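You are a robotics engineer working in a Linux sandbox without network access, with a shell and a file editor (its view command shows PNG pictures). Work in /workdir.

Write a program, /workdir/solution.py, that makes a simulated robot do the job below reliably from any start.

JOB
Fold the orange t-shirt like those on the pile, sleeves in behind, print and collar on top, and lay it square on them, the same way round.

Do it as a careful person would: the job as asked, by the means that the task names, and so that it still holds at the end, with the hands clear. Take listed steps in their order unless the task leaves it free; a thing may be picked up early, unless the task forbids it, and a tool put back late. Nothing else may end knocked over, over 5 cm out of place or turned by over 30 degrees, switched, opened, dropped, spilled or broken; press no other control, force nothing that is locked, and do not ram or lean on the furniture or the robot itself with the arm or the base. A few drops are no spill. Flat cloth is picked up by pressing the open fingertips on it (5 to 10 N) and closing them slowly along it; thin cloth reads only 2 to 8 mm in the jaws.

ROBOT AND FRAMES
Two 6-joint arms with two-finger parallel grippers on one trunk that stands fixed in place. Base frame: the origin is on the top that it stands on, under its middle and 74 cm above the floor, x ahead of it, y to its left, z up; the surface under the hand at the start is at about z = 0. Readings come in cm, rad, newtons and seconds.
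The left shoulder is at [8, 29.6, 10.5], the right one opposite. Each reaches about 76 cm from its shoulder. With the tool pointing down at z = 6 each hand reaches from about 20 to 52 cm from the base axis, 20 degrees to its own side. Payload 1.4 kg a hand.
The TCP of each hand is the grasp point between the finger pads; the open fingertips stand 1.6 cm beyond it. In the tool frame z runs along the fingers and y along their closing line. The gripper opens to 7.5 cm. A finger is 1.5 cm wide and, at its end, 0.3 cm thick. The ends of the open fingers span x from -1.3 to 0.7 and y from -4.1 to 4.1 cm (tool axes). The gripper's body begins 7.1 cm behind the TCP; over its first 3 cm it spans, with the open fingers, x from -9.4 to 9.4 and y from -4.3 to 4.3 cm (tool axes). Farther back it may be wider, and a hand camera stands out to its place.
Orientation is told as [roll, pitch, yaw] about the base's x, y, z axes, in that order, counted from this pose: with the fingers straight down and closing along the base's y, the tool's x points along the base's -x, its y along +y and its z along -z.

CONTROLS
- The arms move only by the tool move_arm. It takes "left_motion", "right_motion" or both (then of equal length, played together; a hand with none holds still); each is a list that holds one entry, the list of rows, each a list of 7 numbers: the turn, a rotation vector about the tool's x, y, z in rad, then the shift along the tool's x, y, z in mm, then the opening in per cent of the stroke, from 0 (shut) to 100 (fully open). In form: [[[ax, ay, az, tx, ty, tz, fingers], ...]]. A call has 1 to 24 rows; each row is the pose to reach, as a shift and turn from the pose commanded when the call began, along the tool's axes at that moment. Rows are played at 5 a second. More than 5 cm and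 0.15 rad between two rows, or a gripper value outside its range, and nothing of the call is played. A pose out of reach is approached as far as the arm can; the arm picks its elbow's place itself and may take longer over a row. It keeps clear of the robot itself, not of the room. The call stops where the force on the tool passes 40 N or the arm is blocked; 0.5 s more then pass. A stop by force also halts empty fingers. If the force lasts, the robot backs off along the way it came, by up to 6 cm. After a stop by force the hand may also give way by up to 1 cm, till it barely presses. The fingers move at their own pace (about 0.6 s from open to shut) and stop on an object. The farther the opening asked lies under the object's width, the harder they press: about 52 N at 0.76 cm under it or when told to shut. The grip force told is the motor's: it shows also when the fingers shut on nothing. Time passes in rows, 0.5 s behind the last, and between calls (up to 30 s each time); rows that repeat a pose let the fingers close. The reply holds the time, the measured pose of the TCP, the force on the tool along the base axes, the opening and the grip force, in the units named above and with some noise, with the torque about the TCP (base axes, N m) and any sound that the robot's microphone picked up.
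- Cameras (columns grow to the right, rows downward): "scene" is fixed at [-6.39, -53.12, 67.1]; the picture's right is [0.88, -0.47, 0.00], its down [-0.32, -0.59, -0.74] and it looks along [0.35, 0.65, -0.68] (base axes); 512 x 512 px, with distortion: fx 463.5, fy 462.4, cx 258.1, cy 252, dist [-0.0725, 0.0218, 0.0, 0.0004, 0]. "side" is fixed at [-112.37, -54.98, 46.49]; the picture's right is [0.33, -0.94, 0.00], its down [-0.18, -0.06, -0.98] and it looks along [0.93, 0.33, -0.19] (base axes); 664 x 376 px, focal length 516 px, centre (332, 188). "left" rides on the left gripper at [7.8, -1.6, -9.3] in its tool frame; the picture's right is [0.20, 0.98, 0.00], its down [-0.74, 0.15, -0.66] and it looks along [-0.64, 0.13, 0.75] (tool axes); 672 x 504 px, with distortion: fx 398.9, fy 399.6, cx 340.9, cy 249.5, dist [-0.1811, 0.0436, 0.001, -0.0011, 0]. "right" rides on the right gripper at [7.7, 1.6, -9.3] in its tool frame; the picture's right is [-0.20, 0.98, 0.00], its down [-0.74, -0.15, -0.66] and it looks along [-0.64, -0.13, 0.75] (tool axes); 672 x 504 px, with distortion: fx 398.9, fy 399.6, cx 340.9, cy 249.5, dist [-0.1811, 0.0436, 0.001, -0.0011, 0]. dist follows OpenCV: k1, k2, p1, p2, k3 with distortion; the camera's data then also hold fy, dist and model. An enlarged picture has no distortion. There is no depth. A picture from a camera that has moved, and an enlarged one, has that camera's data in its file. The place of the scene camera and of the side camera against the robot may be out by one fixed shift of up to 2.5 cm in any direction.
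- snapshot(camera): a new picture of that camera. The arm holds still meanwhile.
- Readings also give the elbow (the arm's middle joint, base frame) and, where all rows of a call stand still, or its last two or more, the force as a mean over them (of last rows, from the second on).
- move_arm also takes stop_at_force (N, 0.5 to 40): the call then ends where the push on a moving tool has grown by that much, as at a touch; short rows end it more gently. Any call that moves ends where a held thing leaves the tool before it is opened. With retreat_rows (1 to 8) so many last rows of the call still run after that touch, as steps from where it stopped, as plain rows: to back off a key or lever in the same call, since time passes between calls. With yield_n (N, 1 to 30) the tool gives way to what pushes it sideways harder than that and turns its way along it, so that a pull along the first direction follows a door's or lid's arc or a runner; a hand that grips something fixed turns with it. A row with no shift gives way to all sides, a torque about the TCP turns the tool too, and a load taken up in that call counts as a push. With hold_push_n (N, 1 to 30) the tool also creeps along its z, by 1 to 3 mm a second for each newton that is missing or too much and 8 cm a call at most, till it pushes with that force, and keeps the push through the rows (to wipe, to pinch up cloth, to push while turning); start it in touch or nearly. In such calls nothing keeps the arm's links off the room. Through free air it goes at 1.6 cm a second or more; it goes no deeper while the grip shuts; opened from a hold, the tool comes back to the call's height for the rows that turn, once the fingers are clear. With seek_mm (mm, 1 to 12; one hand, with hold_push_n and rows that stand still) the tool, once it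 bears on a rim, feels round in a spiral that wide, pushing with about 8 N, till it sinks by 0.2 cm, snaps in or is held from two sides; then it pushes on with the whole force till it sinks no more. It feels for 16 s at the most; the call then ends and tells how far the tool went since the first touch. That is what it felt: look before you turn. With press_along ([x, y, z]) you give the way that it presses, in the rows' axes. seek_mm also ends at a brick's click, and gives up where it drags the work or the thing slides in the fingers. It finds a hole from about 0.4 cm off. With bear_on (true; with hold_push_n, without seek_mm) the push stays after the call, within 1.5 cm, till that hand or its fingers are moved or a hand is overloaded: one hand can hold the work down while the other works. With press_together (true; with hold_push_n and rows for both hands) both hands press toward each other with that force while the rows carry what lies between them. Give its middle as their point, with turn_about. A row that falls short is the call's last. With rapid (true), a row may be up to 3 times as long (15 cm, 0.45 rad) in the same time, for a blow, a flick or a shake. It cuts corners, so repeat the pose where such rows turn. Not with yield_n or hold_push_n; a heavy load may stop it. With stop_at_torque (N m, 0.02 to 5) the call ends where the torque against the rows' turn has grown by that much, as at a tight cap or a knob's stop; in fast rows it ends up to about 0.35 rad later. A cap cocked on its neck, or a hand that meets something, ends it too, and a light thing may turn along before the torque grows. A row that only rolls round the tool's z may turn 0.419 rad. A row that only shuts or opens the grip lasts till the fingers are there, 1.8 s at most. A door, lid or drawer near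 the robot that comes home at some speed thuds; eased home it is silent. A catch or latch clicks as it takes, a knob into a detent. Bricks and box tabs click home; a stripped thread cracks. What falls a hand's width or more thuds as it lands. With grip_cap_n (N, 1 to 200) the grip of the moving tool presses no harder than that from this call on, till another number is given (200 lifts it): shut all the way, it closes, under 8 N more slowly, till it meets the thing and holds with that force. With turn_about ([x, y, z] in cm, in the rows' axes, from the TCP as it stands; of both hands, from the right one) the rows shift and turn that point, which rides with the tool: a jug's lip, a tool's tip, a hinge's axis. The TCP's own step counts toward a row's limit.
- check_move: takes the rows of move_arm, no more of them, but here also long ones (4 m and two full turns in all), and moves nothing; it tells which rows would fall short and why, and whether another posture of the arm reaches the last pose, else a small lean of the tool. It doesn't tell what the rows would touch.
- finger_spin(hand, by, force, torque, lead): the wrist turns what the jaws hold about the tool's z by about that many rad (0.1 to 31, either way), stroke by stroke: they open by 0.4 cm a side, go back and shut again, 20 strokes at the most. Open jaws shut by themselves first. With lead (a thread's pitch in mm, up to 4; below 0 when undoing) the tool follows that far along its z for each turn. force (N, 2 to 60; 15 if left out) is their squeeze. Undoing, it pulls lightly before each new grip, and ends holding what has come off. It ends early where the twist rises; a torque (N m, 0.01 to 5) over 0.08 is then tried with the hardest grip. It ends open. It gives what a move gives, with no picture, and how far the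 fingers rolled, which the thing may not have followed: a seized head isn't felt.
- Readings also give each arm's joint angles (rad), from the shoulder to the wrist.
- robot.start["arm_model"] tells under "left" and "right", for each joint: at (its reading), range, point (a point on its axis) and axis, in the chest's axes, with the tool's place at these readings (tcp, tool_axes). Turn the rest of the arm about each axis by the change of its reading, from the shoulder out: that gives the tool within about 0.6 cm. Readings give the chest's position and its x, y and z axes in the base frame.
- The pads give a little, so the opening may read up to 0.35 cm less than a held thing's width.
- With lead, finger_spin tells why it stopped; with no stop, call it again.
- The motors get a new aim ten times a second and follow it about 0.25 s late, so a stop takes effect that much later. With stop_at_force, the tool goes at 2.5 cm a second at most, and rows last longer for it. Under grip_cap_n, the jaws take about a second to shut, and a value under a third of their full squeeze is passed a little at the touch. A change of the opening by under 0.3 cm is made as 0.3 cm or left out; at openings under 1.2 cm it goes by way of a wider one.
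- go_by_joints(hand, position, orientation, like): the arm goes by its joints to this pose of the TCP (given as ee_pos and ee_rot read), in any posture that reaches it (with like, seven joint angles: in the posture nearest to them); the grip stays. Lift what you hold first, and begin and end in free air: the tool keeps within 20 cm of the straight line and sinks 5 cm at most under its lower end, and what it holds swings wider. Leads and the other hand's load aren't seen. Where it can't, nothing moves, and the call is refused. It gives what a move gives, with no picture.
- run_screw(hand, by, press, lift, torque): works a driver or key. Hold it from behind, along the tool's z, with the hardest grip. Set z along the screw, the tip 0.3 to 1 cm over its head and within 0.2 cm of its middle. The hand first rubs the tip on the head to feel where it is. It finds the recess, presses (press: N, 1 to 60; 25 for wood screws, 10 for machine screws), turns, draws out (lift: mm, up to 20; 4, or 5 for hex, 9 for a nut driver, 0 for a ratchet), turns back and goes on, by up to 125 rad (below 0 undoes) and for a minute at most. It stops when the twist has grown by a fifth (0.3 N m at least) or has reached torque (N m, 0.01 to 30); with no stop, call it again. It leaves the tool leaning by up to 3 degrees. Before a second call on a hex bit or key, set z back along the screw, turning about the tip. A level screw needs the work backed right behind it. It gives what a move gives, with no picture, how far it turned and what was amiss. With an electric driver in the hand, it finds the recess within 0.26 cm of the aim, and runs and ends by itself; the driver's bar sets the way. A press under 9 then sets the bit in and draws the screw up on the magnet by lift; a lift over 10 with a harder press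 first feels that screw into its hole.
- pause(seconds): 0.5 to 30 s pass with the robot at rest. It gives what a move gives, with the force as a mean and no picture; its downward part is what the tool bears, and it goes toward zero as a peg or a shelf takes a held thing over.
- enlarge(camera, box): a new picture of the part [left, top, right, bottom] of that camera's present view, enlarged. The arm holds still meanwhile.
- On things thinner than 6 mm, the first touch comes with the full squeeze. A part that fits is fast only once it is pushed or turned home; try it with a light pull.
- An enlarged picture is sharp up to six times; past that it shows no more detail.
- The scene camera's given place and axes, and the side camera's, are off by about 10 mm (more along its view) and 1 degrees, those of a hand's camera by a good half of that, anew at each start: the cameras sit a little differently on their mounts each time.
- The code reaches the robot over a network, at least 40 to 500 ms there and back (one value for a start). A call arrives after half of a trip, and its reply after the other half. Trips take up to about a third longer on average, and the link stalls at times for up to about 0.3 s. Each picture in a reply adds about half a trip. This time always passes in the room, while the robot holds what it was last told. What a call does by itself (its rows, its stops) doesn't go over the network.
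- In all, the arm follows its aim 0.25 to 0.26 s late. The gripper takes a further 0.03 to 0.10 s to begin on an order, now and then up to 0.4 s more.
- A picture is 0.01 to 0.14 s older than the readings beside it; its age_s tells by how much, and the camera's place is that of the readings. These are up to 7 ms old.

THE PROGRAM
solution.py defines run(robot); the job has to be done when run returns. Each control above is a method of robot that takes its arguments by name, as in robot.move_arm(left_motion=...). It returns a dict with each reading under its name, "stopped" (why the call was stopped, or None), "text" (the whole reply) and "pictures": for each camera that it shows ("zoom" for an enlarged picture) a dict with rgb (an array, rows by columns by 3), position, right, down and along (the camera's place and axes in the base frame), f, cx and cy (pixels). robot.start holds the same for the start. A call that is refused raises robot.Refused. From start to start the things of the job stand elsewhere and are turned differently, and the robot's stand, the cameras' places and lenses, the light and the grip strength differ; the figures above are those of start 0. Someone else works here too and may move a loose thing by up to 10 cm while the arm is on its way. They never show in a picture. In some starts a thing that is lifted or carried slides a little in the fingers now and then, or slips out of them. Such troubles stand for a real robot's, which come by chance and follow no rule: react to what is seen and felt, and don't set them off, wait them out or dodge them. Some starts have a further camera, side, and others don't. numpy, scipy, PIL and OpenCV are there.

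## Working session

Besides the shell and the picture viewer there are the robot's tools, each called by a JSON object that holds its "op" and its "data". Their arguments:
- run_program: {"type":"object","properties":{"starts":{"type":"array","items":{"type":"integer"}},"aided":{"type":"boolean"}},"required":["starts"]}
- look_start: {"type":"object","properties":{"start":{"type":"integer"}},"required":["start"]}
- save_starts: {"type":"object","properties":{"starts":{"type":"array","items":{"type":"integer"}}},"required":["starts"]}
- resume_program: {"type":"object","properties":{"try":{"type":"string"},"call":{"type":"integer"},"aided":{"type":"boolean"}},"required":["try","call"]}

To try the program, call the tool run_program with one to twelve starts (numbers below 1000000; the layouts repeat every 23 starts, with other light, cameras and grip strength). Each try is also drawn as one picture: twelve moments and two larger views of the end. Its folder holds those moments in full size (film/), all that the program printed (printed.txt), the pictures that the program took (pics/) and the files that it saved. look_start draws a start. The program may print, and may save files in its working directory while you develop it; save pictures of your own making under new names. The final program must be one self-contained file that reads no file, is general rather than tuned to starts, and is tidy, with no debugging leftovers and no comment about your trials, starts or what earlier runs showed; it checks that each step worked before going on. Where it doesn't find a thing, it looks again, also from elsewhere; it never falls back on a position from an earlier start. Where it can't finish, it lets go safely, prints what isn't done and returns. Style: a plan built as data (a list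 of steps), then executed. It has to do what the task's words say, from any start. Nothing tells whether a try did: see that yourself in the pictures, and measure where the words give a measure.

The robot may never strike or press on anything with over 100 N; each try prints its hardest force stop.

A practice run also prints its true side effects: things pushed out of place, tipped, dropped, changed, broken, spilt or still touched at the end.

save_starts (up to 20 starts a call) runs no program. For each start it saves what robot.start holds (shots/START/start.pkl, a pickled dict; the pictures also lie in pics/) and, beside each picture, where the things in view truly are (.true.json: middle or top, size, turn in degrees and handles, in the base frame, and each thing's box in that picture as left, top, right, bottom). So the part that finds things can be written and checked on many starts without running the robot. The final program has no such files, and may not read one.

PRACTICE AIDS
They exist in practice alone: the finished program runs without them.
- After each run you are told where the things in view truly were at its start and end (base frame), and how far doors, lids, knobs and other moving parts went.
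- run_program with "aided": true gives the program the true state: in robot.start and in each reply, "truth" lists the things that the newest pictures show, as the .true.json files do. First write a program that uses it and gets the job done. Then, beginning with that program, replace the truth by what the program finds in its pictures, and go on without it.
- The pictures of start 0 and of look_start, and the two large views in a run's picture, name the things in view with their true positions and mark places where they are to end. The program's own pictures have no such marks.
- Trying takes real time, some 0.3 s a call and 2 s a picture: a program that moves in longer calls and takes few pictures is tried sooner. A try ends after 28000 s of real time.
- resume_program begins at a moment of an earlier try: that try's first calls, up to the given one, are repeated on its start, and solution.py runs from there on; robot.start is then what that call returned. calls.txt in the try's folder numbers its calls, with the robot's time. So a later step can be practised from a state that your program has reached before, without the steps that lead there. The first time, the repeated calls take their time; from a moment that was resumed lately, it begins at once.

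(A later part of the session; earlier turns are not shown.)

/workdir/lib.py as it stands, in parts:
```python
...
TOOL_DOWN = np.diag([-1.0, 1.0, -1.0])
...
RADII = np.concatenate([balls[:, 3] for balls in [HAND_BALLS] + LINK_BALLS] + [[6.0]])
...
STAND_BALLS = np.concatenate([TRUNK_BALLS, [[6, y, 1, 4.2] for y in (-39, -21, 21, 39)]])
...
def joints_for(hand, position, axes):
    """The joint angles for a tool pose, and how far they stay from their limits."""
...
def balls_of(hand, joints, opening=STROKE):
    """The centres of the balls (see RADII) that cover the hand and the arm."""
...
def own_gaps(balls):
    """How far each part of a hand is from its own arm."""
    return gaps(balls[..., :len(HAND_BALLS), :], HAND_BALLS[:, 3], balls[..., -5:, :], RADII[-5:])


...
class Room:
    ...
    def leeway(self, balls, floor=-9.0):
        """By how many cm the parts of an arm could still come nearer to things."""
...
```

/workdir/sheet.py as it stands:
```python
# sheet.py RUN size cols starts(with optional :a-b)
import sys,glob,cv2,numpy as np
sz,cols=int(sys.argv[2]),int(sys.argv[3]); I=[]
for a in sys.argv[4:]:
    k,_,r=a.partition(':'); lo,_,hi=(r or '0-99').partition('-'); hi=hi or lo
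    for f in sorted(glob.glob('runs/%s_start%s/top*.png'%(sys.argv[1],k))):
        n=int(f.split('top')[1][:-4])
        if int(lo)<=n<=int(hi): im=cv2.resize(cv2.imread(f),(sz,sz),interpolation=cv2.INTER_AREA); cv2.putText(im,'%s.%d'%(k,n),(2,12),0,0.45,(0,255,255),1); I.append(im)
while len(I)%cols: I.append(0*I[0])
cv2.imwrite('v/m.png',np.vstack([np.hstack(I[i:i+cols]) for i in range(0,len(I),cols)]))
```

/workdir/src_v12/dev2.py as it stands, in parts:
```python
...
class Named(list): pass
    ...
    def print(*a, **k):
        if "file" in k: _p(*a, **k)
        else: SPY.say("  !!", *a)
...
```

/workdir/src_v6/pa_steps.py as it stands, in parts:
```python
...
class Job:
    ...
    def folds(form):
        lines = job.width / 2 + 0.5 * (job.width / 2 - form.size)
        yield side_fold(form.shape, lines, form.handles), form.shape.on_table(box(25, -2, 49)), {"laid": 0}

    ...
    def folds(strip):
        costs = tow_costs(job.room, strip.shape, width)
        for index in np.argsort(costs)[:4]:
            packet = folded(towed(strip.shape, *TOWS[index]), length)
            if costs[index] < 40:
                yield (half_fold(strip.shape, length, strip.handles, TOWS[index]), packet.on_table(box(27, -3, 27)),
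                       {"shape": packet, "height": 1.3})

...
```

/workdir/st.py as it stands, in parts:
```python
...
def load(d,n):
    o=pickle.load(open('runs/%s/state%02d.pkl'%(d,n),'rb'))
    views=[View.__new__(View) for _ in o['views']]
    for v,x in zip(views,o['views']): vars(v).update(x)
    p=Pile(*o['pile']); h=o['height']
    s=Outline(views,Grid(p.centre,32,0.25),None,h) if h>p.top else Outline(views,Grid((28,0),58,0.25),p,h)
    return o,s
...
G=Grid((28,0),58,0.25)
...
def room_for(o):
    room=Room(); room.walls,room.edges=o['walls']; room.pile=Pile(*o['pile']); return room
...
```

View /workdir/v/m.png

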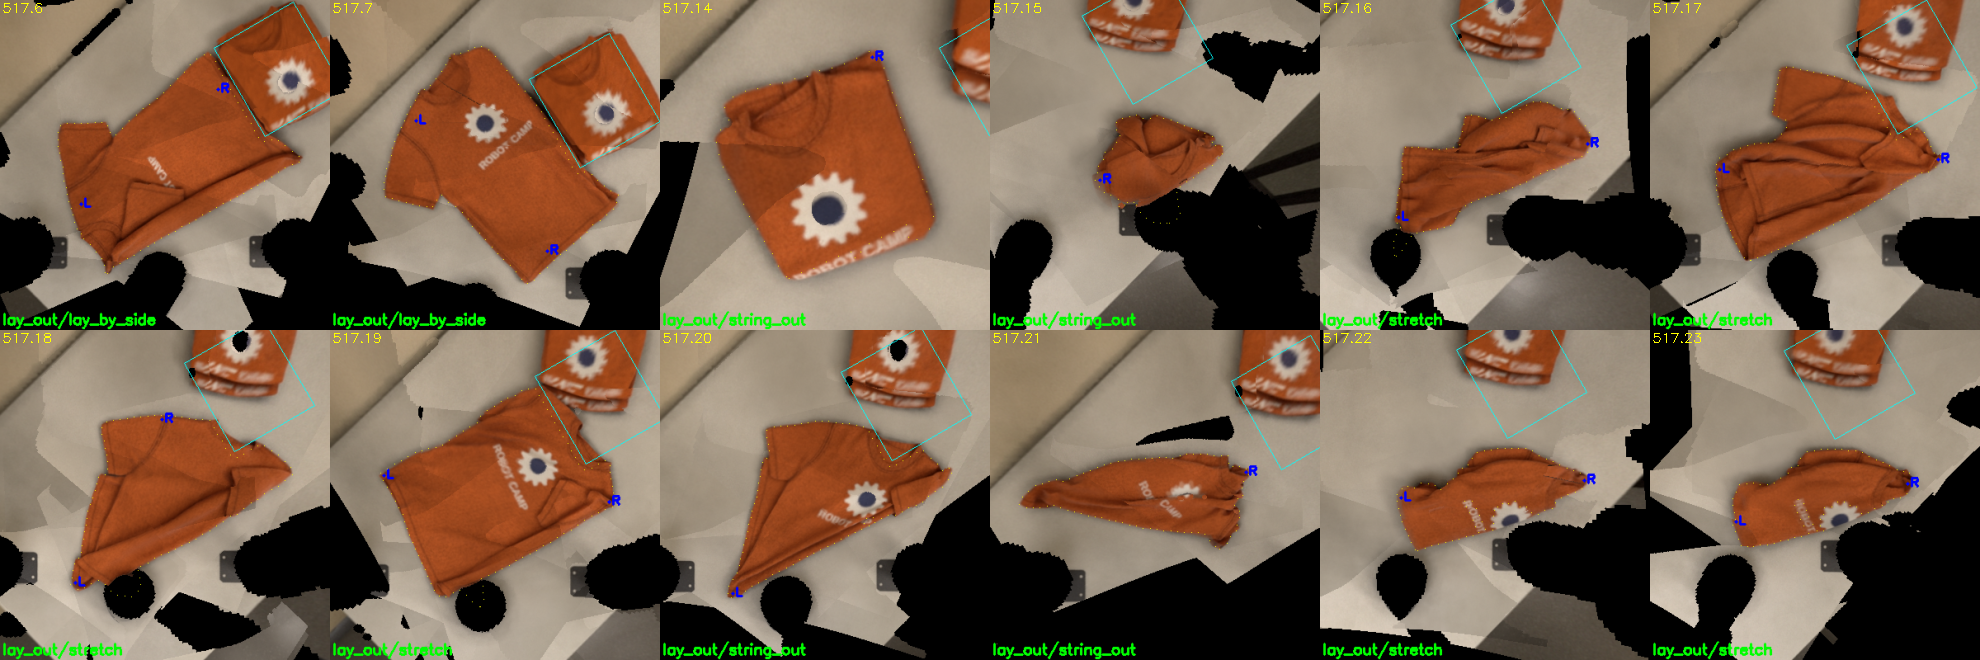

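```bash
cd /workdir && sed -n '/^LOOK 7 /,/^LOOK 12 /p' runs/045_start517/brief.txt | cut -c1-160; rm -f v/m.png; python sheet.py 045 400 5 517:7-11; awk '/^LOOK 7 /,/^LOOK 11 /' runs/045_start517/dev.txt | grep " work " | cut -c1-170 | sed 's/ work move real=[0-9]*//' | head -50
```

```text
LOOK 7 @212 t=326 real=1188 cpu=37 area 1378 print 77 views 4
   sides 0.91 n0 0.65 n0
  > lay_out/lay_by_side [ 39.8 -14.3] 41 1 (26.0, 36.5) 40.5 44.5 6.0 cost 1.8 after 1 R[ 12.6 -15.8] L[40.9 12.8]
   widths 0.4 0.44
   span 42.4
LOOK 8 @225 t=352 real=1303 cpu=39 area 1262 print 0 views 2
   ok is_half_open [ 18.1 -22.4] 40 [8.9 8.7]
  > side_fold/fold [ 18.1 -22.4] 39 1 cost 0.5 after 1 R[10.3 -9.5] L[30.6 20.9]
   turn/miss/lean -24/17/0 -9/-2/8
   widths 0.3 0.22
LOOK 9 @237 t=372 real=1380 cpu=41 area 905 print 0 views 2
   ok is_strip [ 17.2 -22.1] 40 [19.5 46.6]
   packet [19.5 46.6] fill 1.00 beyond 1.3
  > drag/here_or_elsewhere [ 17.2 -22.1] 39 1 [50.4 -1.7] 171 1 cost 1.7 after 26 R[ 25.7 -26.4] L[42.  10.1]
   turn/miss/lean 131/7/12 131/-2/20
   widths 0.2 0.4
LOOK 10 @289 t=450 real=1584 cpu=53 area 942 print 0 views 6
   packet [20.3 47.7] fill 0.97 beyond 2.4
   ok is_strip [49.5 -4.4] 166 [20.3 47.7]
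  > drag/here_or_elsewhere [49.5 -4.4] 165 1 [48.8  9.8] 217 1 cost 1.4 after 6 L[48.1  6.2] R[ 7.7 -3.2]
   turn/miss/lean 52/7/24 52/-6/28
   widths 0.18 0.42
LOOK 11 @323 t=496 real=1710 cpu=58 area 929 print 0 views 2
   packet [20.4 45.7] fill 1.00 beyond 1.1
   ok is_strip [48.3  9.6] 216 [20.4 45.7]
  > half_fold/fold [48.3  9.6] 216 1 45.68434283309042 cost 2.1 after 1 R[ 18. -23.] L[  6.6 -10.5]
   turn/miss/lean -25/6/28 88/33/24
   widths 0.12 0.3
LOOK 12 @361 t=542 real=1853 cpu=63 area 480 print 60 views 2
#215 t=330.6 L10(40.6,12.8,9.0) e(0.3,-0.4,0.1) F(-6.2,4.0,-4.7) w4.0 R10(11.7,-16.4,9.0) e(-0.2,0.1,0.0) F(3.4,2.2,1.0) w4.0
#216 t=331.8 L2(40.9,12.8,4.2) e(-0.1,0.0,0.2) F(-0.1,-1.1,1.7) w4.0 R2(12.5,-15.9,4.0) e(-0.1,-0.1,0.0) F(0.9,-0.2,1.9) w4.0
#217 t=333.5 L4(41.1,12.6,0.1) e(0.8,-0.4,1.1) F(2.1,-2.5,7.8) w4.0 R4(12.6,-15.8,0.7) e(-0.7,-0.2,1.4) F(1.8,-0.2,14.0) w4.0
#218 t=335.6 L7(41.1,12.6,0.1) e(1.2,-0.5,1.5) F(2.2,-1.4,9.0) w0.44 R7(12.4,-15.9,0.7) e(-1.3,-0.4,1.7) F(0.8,2.2,15.2) w0.44
#219 t=336.4 L1(41.8,12.3,1.7) e(0.7,-0.4,-0.3) F(-0.8,0.4,-3.2) w0.44 R1(12.8,-15.3,1.5) e(0.1,0.5,-0.5) F(0.7,-0.1,-3.6) w0.4
#220 t=339.5 L10(34.1,27.1,43.2) e(-0.2,-0.8,0.5) F(-2.0,-0.1,-6.6) w0.44 R10(8.9,-7.3,42.4) e(0.7,0.7,0.0) F(3.8,-0.5,-4.4) w0.28
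#221 t=345.2 L21(55.0,0.1,2.6) e(0.1,-0.6,0.9) F(-12.0,9.6,-2.4) w0.44 R21(23.7,-27.1,1.8) e(0.6,0.3,-0.0) F(3.2,1.5,1.6) w0.28
#222 t=346.7 L1(55.0,-0.1,2.9) e(0.1,-0.8,1.1) F(3.9,-4.0,1.3) w2.54 R1(23.7,-27.1,1.8) e(0.6,0.2,-0.1) F(3.6,-0.2,0.7) w2.46
#223 t=348.4 L4(53.0,-0.5,8.3) e(0.4,-0.4,-1.3) F(7.1,-4.3,-1.4) w2.54 R4(24.6,-29.0,9.8) e(0.4,-0.1,-0.2) F(-0.5,1.7,-2.5) w2.46
#228 t=356.4 L8(30.0,21.0,9.0) e(0.3,-0.2,0.1) F(-0.3,-0.8,2.2) w4.0 R8(10.1,-10.0,9.0) e(0.0,0.5,0.0) F(1.9,-0.2,1.9) w3.96
#229 t=357.5 L2(30.5,20.9,4.1) e(-0.1,0.0,0.1) F(-0.5,-0.9,3.2) w4.0 R2(10.4,-9.6,4.1) e(0.0,-0.1,0.1) F(0.8,0.0,1.7) w3.96
#230 t=358.8 L3(30.5,21.0,0.0) e(0.3,-0.2,0.6) F(1.0,-1.1,8.4) w3.98 R3(10.3,-9.7,0.5) e(-0.2,-0.1,0.9) F(0.2,1.8,13.6) w3.96
#231 t=360.9 L7(31.9,20.1,0.0) e(1.0,-0.3,0.9) F(-6.0,4.0,4.6) w0.22 R7(11.3,-10.5,0.5) e(-0.2,0.1,1.1) F(-2.1,4.5,14.4) w0.32
#232 t=361.8 L1(32.5,19.7,1.6) e(0.9,-0.2,-0.4) F(0.4,1.8,-4.0) w0.22 R1(11.5,-9.9,1.5) e(0.1,0.4,-0.4) F(-1.3,1.1,-2.0) w0.3
#233 t=365.1 L13(47.1,-1.0,1.8) e(0.1,-0.4,0.5) F(-6.4,5.7,-1.3) w0.22 R13(15.8,-15.4,1.3) e(0.1,0.5,-0.0) F(-2.0,1.1,2.4) w0.3
#234 t=366.2 L1(47.7,-1.2,2.2) e(0.6,-0.6,0.9) F(-10.5,8.6,-3.5) w2.52 R1(15.8,-15.4,1.2) e(0.1,0.6,-0.1) F(0.4,2.2,2.3) w2.5
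#235 t=367.8 L4(49.4,-4.0,5.9) e(0.4,-0.4,-1.4) F(0.1,1.0,-4.4) w2.52 R4(17.7,-18.4,7.0) e(0.3,0.5,-0.3) F(-0.7,0.8,-3.3) w2.5
#240 t=382.5 L16(41.7,10.1,8.7) e(0.2,-0.5,-0.1) F(0.1,-1.3,1.9) w4.0 R16(25.0,-26.2,8.9) e(0.5,-0.0,-0.0) F(5.1,0.9,2.3) w3.92
#241 t=383.7 L2(42.0,9.8,4.2) e(-0.0,-0.3,0.2) F(-0.5,-1.3,2.8) w4.0 R2(25.6,-26.4,4.0) e(-0.2,-0.0,-0.0) F(0.7,1.2,2.8) w3.92
#242 t=384.5 L1(42.3,9.8,4.0) e(0.3,-0.3,0.0) F(-1.3,0.4,1.9) w4.0
#243 t=386.1 L4(42.1,9.9,0.1) e(1.0,-0.3,1.5) F(-0.4,-1.5,7.8) w3.98 R4(25.6,-26.5,0.4) e(0.6,0.3,1.0) F(-2.4,0.2,12.8) w3.92
#244 t=388.2 L7(42.7,9.0,0.1) e(1.3,-0.2,2.3) F(-6.1,6.8,6.7) w0.42 R7(25.3,-25.6,0.4) e(1.7,0.3,1.4) F(1.7,-5.4,11.1) w0.4
#245 t=389.8 L2(43.1,9.0,1.4) e(0.2,-0.0,-0.6) F(-1.9,2.2,-3.9) w0.4 R2(25.3,-25.2,2.0) e(0.3,0.2,0.0) F(0.1,-2.8,-4.7) w0.2
#246 t=395.3 L24(10.5,-1.1,1.6) e(0.4,-0.4,-0.2) F(-3.9,5.9,-1.4) w0.4 R24(48.6,2.5,2.4) e(0.2,0.0,0.6) F(-8.1,-7.3,-0.9) w0.18
#247 t=396.5 L2(10.2,-3.3,1.0) e(0.2,-0.3,0.3) F(-4.1,6.6,1.1) w0.4 R2(47.8,6.1,1.2) e(0.1,0.0,0.6) F(-7.1,-6.1,-0.1) w0.18
#248 t=397.6 L1(10.2,-3.7,1.0) e(0.2,-0.7,0.3) F(-4.2,6.0,1.7) w2.5 R1(48.1,6.5,1.7) e(0.3,0.4,1.0) F(-5.3,-4.7,-1.0) w2.48
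#249 t=399.1 L4(9.8,-7.2,5.1) e(0.4,-0.4,-1.2) F(-0.2,-0.4,-3.3) w2.5 R4(47.7,9.9,5.2) e(0.3,0.2,-1.5) F(-0.3,0.7,-4.2) w2.48
#292 t=455.9 L11(47.5,6.5,8.3) e(0.1,-0.1,-0.6) F(-9.0,4.7,-5.8) w4.0 R11(7.3,-3.8,9.0) e(-0.0,0.2,0.0) F(-0.4,0.5,2.1) w3.98
#293 t=457.0 L2(48.1,6.4,4.2) e(0.1,0.1,0.2) F(0.4,-1.0,2.7) w4.0 R2(7.6,-3.4,4.1) e(-0.1,-0.1,0.1) F(-2.3,0.2,2.6) w3.98
#294 t=458.5 L4(48.1,6.3,0.1) e(1.2,-0.5,1.7) F(1.7,-1.7,8.9) w4.0 R4(7.6,-3.1,1.1) e(-0.7,0.2,2.1) F(1.0,-0.8,13.4) w3.98
#295 t=460.7 L7(47.9,5.6,0.1) e(1.9,-0.3,2.5) F(-8.1,6.4,4.3) w0.18 R7(7.6,-1.9,1.1) e(-1.3,0.2,2.6) F(0.1,-7.1,9.4) w0.48
#296 t=461.8 L2(48.6,5.0,1.6) e(0.9,0.2,-0.4) F(-3.5,3.7,-3.3) w0.18 R2(7.8,-1.3,2.1) e(-0.3,0.6,0.0) F(1.2,-0.7,-3.3) w0.42
#297 t=465.5 L15(41.3,13.7,0.4) e(0.9,-0.4,-0.2) F(5.9,-4.6,2.5) w0.18 R15(20.7,-21.0,0.8) e(-0.5,0.2,0.2) F(0.3,3.4,5.7) w0.42
#298 t=467.0 L1(41.4,13.8,0.5) e(0.9,-0.3,-0.1) F(0.4,0.4,1.8) w2.46 R1(21.0,-21.4,0.8) e(-0.1,-0.2,0.2) F(1.5,3.4,4.8) w2.52
#299 t=468.5 L4(38.4,16.2,6.0) e(0.6,-0.5,-0.5) F(-0.9,1.1,-3.4) w2.48 R4(24.2,-23.5,6.1) e(0.5,0.5,-0.5) F(-1.0,0.9,-2.0) w2.52
```

View /workdir/v/m.png

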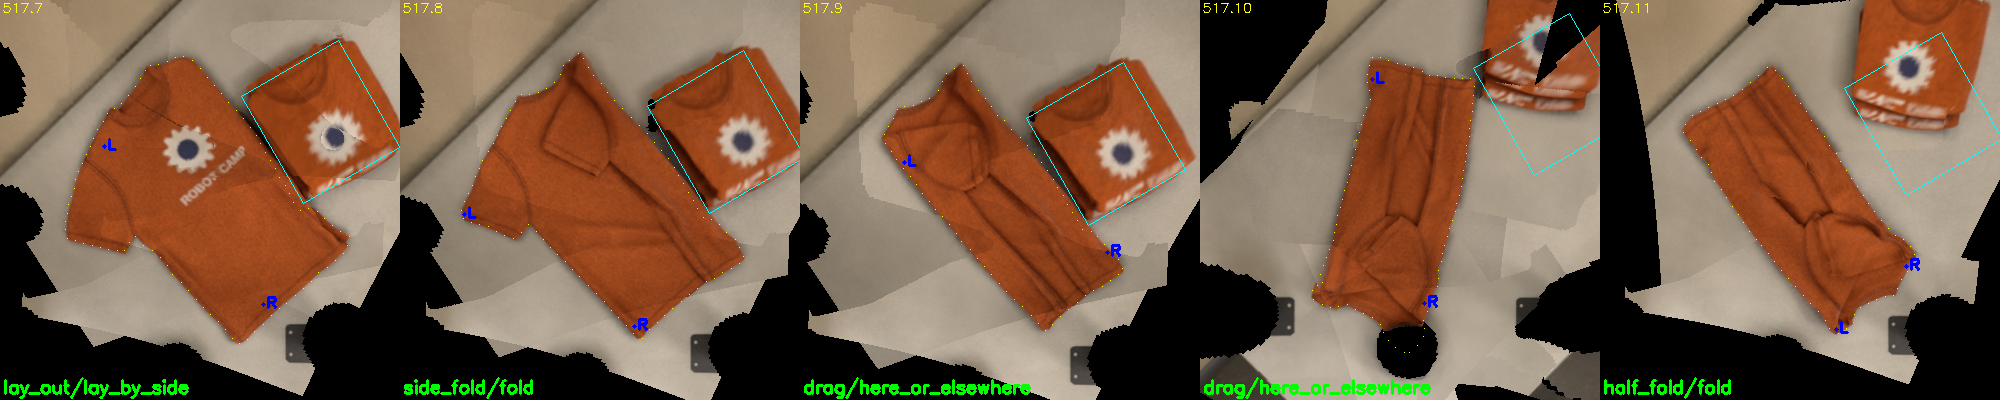

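```bash
cd /workdir && export OMP_NUM_THREADS=1; cat w15.py | head -30; python w15.py runs/045_start509 157 375 389 921 2>&1 | tail -8 | cut -c1-250;  python w15.py runs/045_start517 1057 1514 2>&1 | tail -4 | cut -c1-250
cat > w22.py <<'EOF'
import re,glob,numpy as np
np.set_printoptions(precision=2,suppress=True,linewidth=200)
V=lambda l:[np.array(list(map(float,p.split()))) for p in re.findall(r'\[([^\]]*)\]',l)]
rows=[]
for d in sorted(glob.glob('runs/04[45]_start*')):
    ho=None; state=None
    for l in open(d+'/brief.txt'):
        if 'ok is_half_open' in l: ho=V(l)[1]
        if '> side_fold' in l: sense=int(l.split('cost')[0].split()[-1])
        if 'ok is_strip' in l: st=V(l)[1]
        if '> half_fold' in l: state=1; cost=float(l.split('cost')[1].split()[0])
        if '!!' in l: state=None
        if l.startswith('   packet') and state:
            v=V(l); state=None
            if len(v)==3: rows.append([int(d[5:8]),int(d[-3:]),sense,*ho,st[0],*v[0],v[1][0]*sense,v[2][0]*sense,v[0][1]-v[2][1],cost])
R=np.array(rows); print('run start sense folds(2) stripw packet(2) emblem collar gap cost'); print(R); print(R.mean(0)); print(R.std(0))
X=np.c_[np.ones(len(R)),R[:,3:5]-9.5]
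for k in (5,6,8,9): b=np.linalg.lstsq(X,R[:,k],rcond=None)[0]; print(k,b,(R[:,k]-X@b).std())
EOF
python w22.py; for s in 506 508 510 511 512 513 514 515 516; do echo $s; grep "seen corners\|nudges\|stack " runs/045_start$s/brief.txt | cut -c1-130 | sed 's/.*nudges.*after/   nudge/'; done
```

```text
from st import *
import sys
def log(d):
    f=open('runs/%s/log.pkl'%d,'rb'); L=[]
    try:
        while 1: L.append(pickle.load(f))
    except EOFError: return L
d=sys.argv[1]; L=log(d); o=pickle.load(open('runs/%s/state00.pkl'%d,'rb')); room=room_for(o); mis=o['arms']['misread']
np.set_printoptions(precision=2)
for i in map(int,sys.argv[2:]):
    name,k,r,tag=L[i]; B={}
    for h in HANDS:
        j=joints_for(h,np.array(r[h+'_ee_pos']),Rotation.from_euler('xyz',r[h+'_ee_rot']).as_matrix()@TOOL_DOWN)[0]+mis[h]; B[h]=b=balls_of(h,j,r[h+'_width']); l=room.leeway(b)
        print(i,name[:4],h[0],r[h+'_ee_pos'],j,np.array(r[h+'_joint angles']),'lee %.1f@%d'%(l.min(),l.argmin()),r[h+'_force'],r[h+'_width'])
    g=gaps(B['left'],RADII,B['right'],RADII); print('   gap %.1f ball %d/%d'%(g.min(),g.argmin(),gaps(B['right'],RADII,B['left'],RADII).argmin()))
Traceback (most recent call last):
  File "/workdir/w15.py", line 8, in <module>
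    d=sys.argv[1]; L=log(d); o=pickle.load(open('runs/%s/state00.pkl'%d,'rb')); room=room_for(o); mis=o['arms']['misread']
                     ~~~^^^
  File "/workdir/w15.py", line 4, in log
    f=open('runs/%s/log.pkl'%d,'rb'); L=[]
FileNotFoundError: [Errno 2] No such file or directory: 'runs/runs/045_start509/log.pkl'
                     ~~~^^^
  File "/workdir/w15.py", line 4, in log
    f=open('runs/%s/log.pkl'%d,'rb'); L=[]
FileNotFoundError: [Errno 2] No such file or directory: 'runs/runs/045_start517/log.pkl'
run start sense folds(2) stripw packet(2) emblem collar gap cost
[[ 44.  484.   -1.    8.3  10.8  19.8  20.8  23.2   1.3   0.1   0.7   2.7]
 [ 44.  485.    1.    9.2  10.   19.7  20.8  21.6   1.   -0.6   1.3   2.2]
 [ 44.  489.    1.   10.1   9.2  19.   20.4  21.4   1.1   1.4   0.3   2. ]
 [ 44.  492.    1.   10.4   9.8  19.9  20.5  22.7   1.9   0.5   0.8   2.3]
 [ 44.  495.   -1.   10.    8.8  20.2  21.4  22.2   3.4   1.4   2.3   2.4]
 [ 44.  499.    1.    9.4   9.5  18.9  20.2  22.1   0.7  -0.8   1.    2.4]
 [ 44.  500.    1.    8.3   7.7  19.2  20.2  21.7   2.    2.4   1.9   1.8]
 [ 44.  501.   -1.    8.7   9.   20.3  22.7  21.6   1.1   1.2   1.6   2.6]
 [ 44.  503.    1.    9.5   9.5  20.5  22.3  22.7   1.4   1.2   0.2   2. ]
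 [ 44.  504.    1.    9.1   8.9  19.3  20.6  23.6   2.1   1.9  -0.4   2.5]
 [ 45.  506.   -1.    9.5  10.5  21.2  22.4  22.6   1.7   0.4   0.5   2.2]
 [ 45.  507.    1.   10.2   8.5  19.2  20.2  22.    2.9   1.    0.5   2. ]
 [ 45.  507.   -1.    9.6  10.1  18.9  19.6  22.7   0.5   0.    1.1   2.3]
 [ 45.  508.    1.    9.1   8.8  18.5  19.4  21.4  -0.2  -2.4   1.1   2.6]
 [ 45.  508.   -1.    9.7   9.7  20.   20.4  21.7   0.4  -0.3   1.5   1.3]
 [ 45.  508.    1.   10.2   9.1  19.6  20.9  23.1   1.5   1.1   0.7   1.8]
 [ 45.  509.    1.    8.6   9.8  19.8  20.5  22.4   0.8   1.5  -0.1   3.7]
 [ 45.  510.    1.    9.8   9.8  20.   21.4  22.4   1.2  -0.    0.7   2. ]
 [ 45.  511.   -1.    9.4   9.7  19.5  20.9  21.1   1.1   1.8   0.9   2.1]
 [ 45.  512.    1.   10.3   9.8  20.1  21.8  20.9  -0.2  -0.5   1.    1.6]
 [ 45.  513.    1.    9.1  10.4  19.8  22.1  22.6   0.8   0.4   0.1   3.3]
 [ 45.  514.    1.    8.8   8.6  19.9  22.6  22.8   3.2   2.3   2.9   1.9]
 [ 45.  514.    1.    9.7   9.6  20.5  22.9  21.6   2.2   3.3   1.4   1.6]
 [ 45.  514.   -1.    9.7   9.   19.8  21.4  23.8   2.2   1.1   1.    3.6]
 [ 45.  515.   -1.    9.   10.5  18.2  18.9  22.5  -0.2  -1.    0.7   2.5]
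 [ 45.  515.   -1.    8.7   9.4  19.5  19.9  22.3   2.4   0.7   0.9   2.1]
 [ 45.  516.   -1.   10.1  10.1  19.4  19.6  22.9   0.9  -1.    1.    1.8]
 [ 45.  516.    1.    9.6  10.4  20.2  22.   22.9   0.8  -0.7   0.9   1.9]
 [ 45.  517.    1.    8.9   8.7  20.4  22.1  21.9   1.2   2.    1.9   2.1]
 [ 45.  517.    1.   10.    8.9  19.5  21.2  23.3   0.9   0.4   0.1   2.9]]
[ 44.67 506.3    0.27   9.43   9.49  19.69  21.    22.32   1.34   0.63   0.95   2.27]
[0.47 9.3  0.96 0.59 0.7  0.62 1.05 0.72 0.91 1.22 0.7  0.55]
5 [19.7   0.08  0.12] 0.6161840691444597
6 [21.    0.01 -0.04] 1.0450962981211303
8 [ 1.33  0.06 -0.61] 0.8035475817118306
9 [ 0.6  -0.28 -0.8 ] 1.0602729500399106
506
   stack 0.6 [-0.1 -0.3 -0.   0.1] [22.4 22.5] 0.0
   seen corners [12.8 -8.3] [ -9.4 -11.4] [-12.5  10.9] [ 9.7 14. ] marks [ 2.2 -1.3] [-1.1 12.1]
   nudge 0 R[ 37.  -53.2]
   stack 0.5 [-0.1 -0.3 -0.   0.4] [22.3 22.8] 0.0
   seen corners [12.4 -9.8] [ -9.8 -11.5] [-11.6  11.2] [10.6 12.9] marks [ 2.3 -2.3] [ 0.1 11.1]
   nudge 0 R[ 35.9 -53.6]
508
   stack 0.8 [-0.1  0.3  0.1 -0.1] [20.9 22.1] 0.0
   seen corners [11.7 -7.7] [ -8.6 -12.9] [-14.1   8.4] [ 6.2 13.6] marks [-1.6 -2.9] [-5.1 10.4]
   nudge 0 R[ 26.9 -60.5]
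   stack 0.9 [-0.3  0.7  0.1  0.4] [21.  22.7] 0.3
   seen corners [ 12.1 -10. ] [ -8.7 -12.7] [-11.6   9.7] [ 9.2 12.5] marks [-0.3 -2.8] [-1.9 10.8]
   nudge 0 R[ 16.3 -42.3]
510
   stack 1.0 [-0.1  0.2 -0.  -0. ] [21.5 22.2] 0.0
   seen corners [11.2 -9.4] [-10.2 -11. ] [-11.9  11.1] [ 9.6 12.7] marks [-1.1 -2.5] [-1.1 11.4]
   nudge 0 R[ 24.  -59.6]
511
   stack 1.2 [-0.2 -0.2  0.  -0.3] [21.  21.1] 0.0
   seen corners [11.4 -8.5] [ -9.5 -10.2] [-11.1  10.9] [ 9.8 12.5] marks [ 1.4 -3. ] [ 0.3 10.8]
   nudge 0 R[ 38.9 -38.2]
   stack 0.6 [-0.2 -0.1  0.1  0. ] [20.9 21.2] 0.0
   seen corners [11.5 -8.8] [ -9.4 -10.1] [-10.7  11. ] [10.2 12.3] marks [ 1.7 -3.3] [ 1.  10.4]
   nudge 0 R[ 33.6 -29.2]
   stack 0.6 [-0.1 -0.2  0.2 -0. ] [20.9 21.3] 0.0
   seen corners [11.3 -9.2] [ -9.5 -10.4] [-10.7  10.9] [10.2 12. ] marks [ 1.6 -3.6] [ 0.9 10. ]
   nudge 0 R[ 38.3 -38.4]
512
   stack 0.8 [ 0.2 -0.5 -0.2 -0.1] [21.7 21.2] 0.2
   seen corners [  6.8 -10.1] [-14.4  -5.2] [-9.6 15.5] [11.6 10.6] marks [-2.8 -1.8] [ 0.7 11.6]
   nudge 0 R[ 51.9 -44.1]
   stack 0.7 [ 0.1 -0.4 -0.2  0.2] [21.4 21.6] 0.0
   seen corners [ 10.  -10.7] [-11.2  -8. ] [-8.4 13.4] [12.8 10.7] marks [-0.1 -3.5] [2.  9.9]
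   nudge 0 R[ 41.9 -38.1]
513
   stack 0.8 [ 0.  -0.1 -0.1 -0. ] [21.3 22.7] 0.9
   seen corners [  9.3 -11. ] [-12. -10.] [-10.9  12.7] [10.3 11.7] marks [-1.8 -1.9] [-1.2 12.1]
514
   stack 1.3 [-0.  -0.9  0.  -0. ] [20.9 22.9] 0.0
   seen corners [  7.2 -10.6] [-13.7 -10. ] [-13.   12.9] [ 7.9 12.2] marks [-1.5 -1.4] [-1.5 12.4]
   nudge 0 R[ 42.1 -50.6]
515
   stack 1.0 [-0.  -0.6 -0.2  0.1] [20.1 20.4] 0.8
   seen corners [ -0.6 -10. ] [-18.2  -0.2] [-8.2 17.6] [9.3 7.8] marks [-4.8 -0.7] [ 1.2 11.6]
   nudge 0 R[ 45.5 -50.8]
   stack 0.8 [-0.2 -0.1  0.2  0.1] [20.1 21.7] 1.6
   seen corners [ 9.6 -9.9] [-10.5  -9.4] [-10.   12.3] [10.1 11.8] marks [ 2.2 -3.6] [0.8 9.9]
   nudge 0 R[ 48.7 -54.8]
   stack 0.9 [-0.3  0.3  0.3  1. ] [19.9 22.2] 3.9
   seen corners [ 10.7 -10.2] [ -9.2 -10.5] [-9.6 11.7] [10.4 12. ] marks [ 3.5 -4.6] [1.7 8.3]
   nudge 0 R[ 40.8 -50.8]
516
   stack 1.0 [-0.3 -0.   0.1 -0.4] [21.9 22.5] 0.0
   seen corners [10.9 -9.7] [-11.  -10.4] [-11.7  12. ] [10.1 12.8] marks [-1.2 -2. ] [-0.4 11.5]
   nudge 0 R[ 18.1 -29.6]
   stack 5.7 [-0.4  0.  -0.2 -0.8] [22.  22.9] 0.0
```

```bash
cd /workdir && export OMP_NUM_THREADS=1; cat > w23.py <<'EOF'
from st import *
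import sys
def log(d):
    f=open('runs/%s/log.pkl'%d,'rb'); L=[]
    try:
        while 1:
            x=pickle.load(f); x[2].pop('pictures',None); L.append(x)
    except EOFError: return L
np.set_printoptions(precision=1)
for d,calls in (('045_start509',(157,375,389,921)),('045_start517',(1057,1514))):
  L=log(d); o=pickle.load(open('runs/%s/state00.pkl'%d,'rb')); room=room_for(o); mis=o['arms']['misread']
  for i in calls:
    name,k,r,tag=L[i]; h='left' if 'left hand out' in r['text'] else 'right'
    j=joints_for(h,np.array(r[h+'_ee_pos']),Rotation.from_euler('xyz',r[h+'_ee_rot']).as_matrix()@TOOL_DOWN)[0]
    out='%d %s mis %s'%(i,h,np.degrees(mis[h]))
    for nm,q in (('read',j),('true',j+mis[h]),('cmd',joints_for(h,*r['state']['command'][h])[0])):
        b=balls_of(h,q,r[h+'_width']); G=np.linalg.norm(b[:-3,None]-STAND_BALLS[:,:3],axis=-1)-RADII[:-3,None]-STAND_BALLS[:,3]; a=np.unravel_index(G.argmin(),G.shape)
        out+=' | %s %.1f ball %d stand %d own %.1f lee %.1f'%(nm,G.min(),*a,own_gaps(b).min(),room.leeway(b).min())
    print(out)
EOF
python w23.py; sed -n '/^LOOK 12 /,/^LOOK 13 /p' runs/045_start514/brief.txt | cut -c1-150;  sed -n '/^LOOK 35 /,/^LOOK 38 /p' runs/045_start509/brief.txt | cut -c1-150; sed -n '/^LOOK 15 /,/^LOOK 20 /p' runs/045_start509/brief.txt | cut -c1-150
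```

```text
157 right mis [ 0.3  0.4 -0.2 -1.9 -1.3  2.4] | read -3.8 ball 11 stand 5 own 16.6 lee -5.8 | true -2.5 ball 11 stand 5 own 16.9 lee -4.5 | cmd 18.0 ball 20 stand 16 own 5.7 lee 0.5
375 left mis [-0.2  0.7 -0.2 -1.7  1.3  1. ] | read 1.3 ball 11 stand 1 own 15.6 lee -0.7 | true 1.4 ball 11 stand 1 own 16.3 lee -0.6 | cmd 0.2 ball 3 stand 0 own 14.4 lee -1.8
389 left mis [-0.2  0.7 -0.2 -1.7  1.3  1. ] | read 1.2 ball 11 stand 1 own 15.7 lee -0.8 | true 1.2 ball 11 stand 0 own 16.4 lee -0.8 | cmd -0.2 ball 5 stand 1 own 14.1 lee -2.2
921 right mis [ 0.3  0.4 -0.2 -1.9 -1.3  2.4] | read 0.8 ball 2 stand 0 own 11.2 lee -1.2 | true 1.1 ball 11 stand 1 own 12.0 lee -0.9 | cmd 0.3 ball 2 stand 0 own 10.8 lee -1.7
1057 left mis [ 0.   0.6 -0.1  1.2  0.1 -2.5] | read 2.0 ball 9 stand 18 own 3.4 lee 0.0 | true 1.8 ball 9 stand 18 own 2.9 lee -0.2 | cmd 0.8 ball 9 stand 18 own 2.8 lee -1.2
1514 left mis [ 0.   0.6 -0.1  1.2  0.1 -2.5] | read 2.1 ball 9 stand 18 own 3.2 lee 0.1 | true 1.9 ball 9 stand 18 own 2.8 lee -0.1 | cmd 0.9 ball 9 stand 18 own 2.9 lee -1.1
LOOK 12 @315 t=499 real=1855 cpu=48 area 1201 print 17 views 2
   sides 0.88 n0
  > lay_out/string_out [26.6 24.4] 185 1 cost 0.3 after 24 L[39.4  3.3]
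   widths 0.23
LOOK 13 @337 t=536 real=1993 cpu=54 area 680 print 28 views 6
LOOK 35 @688 t=1255 real=4979 cpu=123 area 1295 print 0 views 2
  > lay_out/stretch [44.3  5.4] 120 1 51.0 56.0 cost 1.8 after 1 R[ 22.4 -30.8] L[37.3 19.2]
  !! A move had to be broken off: a pinch took too little cloth.
   span 49.0
LOOK 36 @699 t=1274 real=5021 cpu=126 area 1272 print 0 views 2
  > lay_out/stretch [44.4  4.9] 120 1 51.0 56.0 cost 2.0 after 1 R[ 22.2 -30.3] L[37.4 18.4]
  !! A move had to be broken off: a pinch took too little cloth.
   span 47.9
LOOK 37 @710 t=1292 real=5068 cpu=128 area 1273 print 0 views 2
  > lay_out/stretch [ 11.3 -11.8] 113 -1 51.0 56.0 cost 1.6 after 0 R[ 21.8 -29.8] L[38.1 19.1]
  > lay_out/stretch [44.8  4.3] 119 1 51.0 56.0 cost 1.9 after 0 R[ 21.8 -29.8] L[38.1 19.1]
  > lay_out/stretch [ 11.4 -12.2] 113 -1 50.7401822367699 56.0 cost 0.9 after 2 R[ 21.8 -29.8] L[41.9 11.7]
  > lay_out/stretch [44.7  4.8] 118 1 50.7401822367699 56.0 cost 1.4 after 2 R[ 21.8 -29.8] L[41.9 11.7]
  > lay_out/string_out [24.8 29. ] 2 -1 cost 0.9 after 8 L[38.1 19.1]
  > lay_out/string_out [25.5 28.4] 181 1 cost 0.9 after 8 L[38.1 19.1]
  > lay_out/string_out [25.2 29.4] -177 1 cost 0.3 after 10 L[41.9 11.7]
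   widths 0.21
LOOK 38 @724 t=1325 real=5147 cpu=134 area 528 print 0 views 2
LOOK 15 @343 t=608 real=2180 cpu=67 area 1293 print 0 views 4
   ok is_half_open [21.3 25.6] -43 [ 8.9 10.1]
  > side_fold/fold [21.3 25.6] -43 -1 cost 0.9 after 1 L[12.3 12.7] R[ 30.9 -16.5]
   turn/miss/lean 25/-22/16 9/-11/0
   widths 0.21 0.24
LOOK 16 @356 t=634 real=2282 cpu=70 area 929 print 0 views 2
   ok is_strip [20.3 24.5] -40 [19.8 46.9]
   packet [19.8 46.9] fill 1.00 beyond 1.1
  > drag/here_or_elsewhere [20.3 24.5] -40 -1 [42.2 16.4] -130 -1 cost 1.6 after 6 L[29.5 29.1] R[44.5 -8.4]
   turn/miss/lean -91/-5/28 -91/-3/0
   widths 0.38 0.42
LOOK 17 @369 t=664 real=2424 cpu=73 area 917 print 0 views 2
   packet [19.9 46. ] fill 1.00 beyond 1.3
   ok is_strip [42.7 17.1] -130 [19.9 46. ]
  > half_fold/fold [42.7 17.1] -130 -1 46.0196562854642 cost 2.7 after 1 L[ 6.6 -9.8] R[ 20.4 -23.5]
   turn/miss/lean 88/21/28 -25/4/16
#375 work move real=2437 t=672.6 L4(6.6,-10.2,0.5) e(0.0,-1.9,1.9) F(-0.9,1.0,5.8) w4.03 R4(20.5,-23.6,0.3) e(-0.4,0.2,0.9) F(-0.9,-1.7,10.0) w3.99  l
  !! A move had to be broken off: a pose was out of reach.
LOOK 18 @383 t=684 real=2490 cpu=75 area 918 print 0 views 2
   packet [19.9 46. ] fill 1.00 beyond 1.1
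   ok is_strip [42.7 17.1] -130 [19.9 46. ]
  > half_fold/fold [42.7 17.1] -130 -1 46.002777248771295 cost 2.9 after 1 L[  6.6 -10. ] R[ 20.2 -22.8]
   turn/miss/lean 88/21/32 -25/5/16
#389 work move real=2501 t=692.7 L4(6.4,-10.7,0.7) e(-0.2,-2.3,2.2) F(-0.6,0.1,4.2) w4.03 R4(20.2,-22.8,0.3) e(-0.5,0.3,0.9) F(0.8,1.6,9.4) w4.03  lef
  !! A move had to be broken off: a pose was out of reach.
LOOK 19 @397 t=704 real=2547 cpu=77 area 918 print 0 views 2
   packet [19.9 46. ] fill 1.00 beyond 1.3
   ok is_strip [42.5 17.2] -130 [19.9 46. ]
  > half_fold/fold [42.5 17.2] -129 -1 46.006235680996646 cost 3.2 after 1 L[  6.6 -10.3] R[ 20.1 -22.8]
   turn/miss/lean 88/21/32 -25/5/16
   NO MOVE after 1
   sides 0.68 n0
  > lay_out/string_out [25.3 29.2] 181 1 cost 2.4 after 0 L[36.5 22.6]
   widths 0.32
LOOK 20 @411 t=732 real=2684 cpu=79 area 417 print 0 views 2
```

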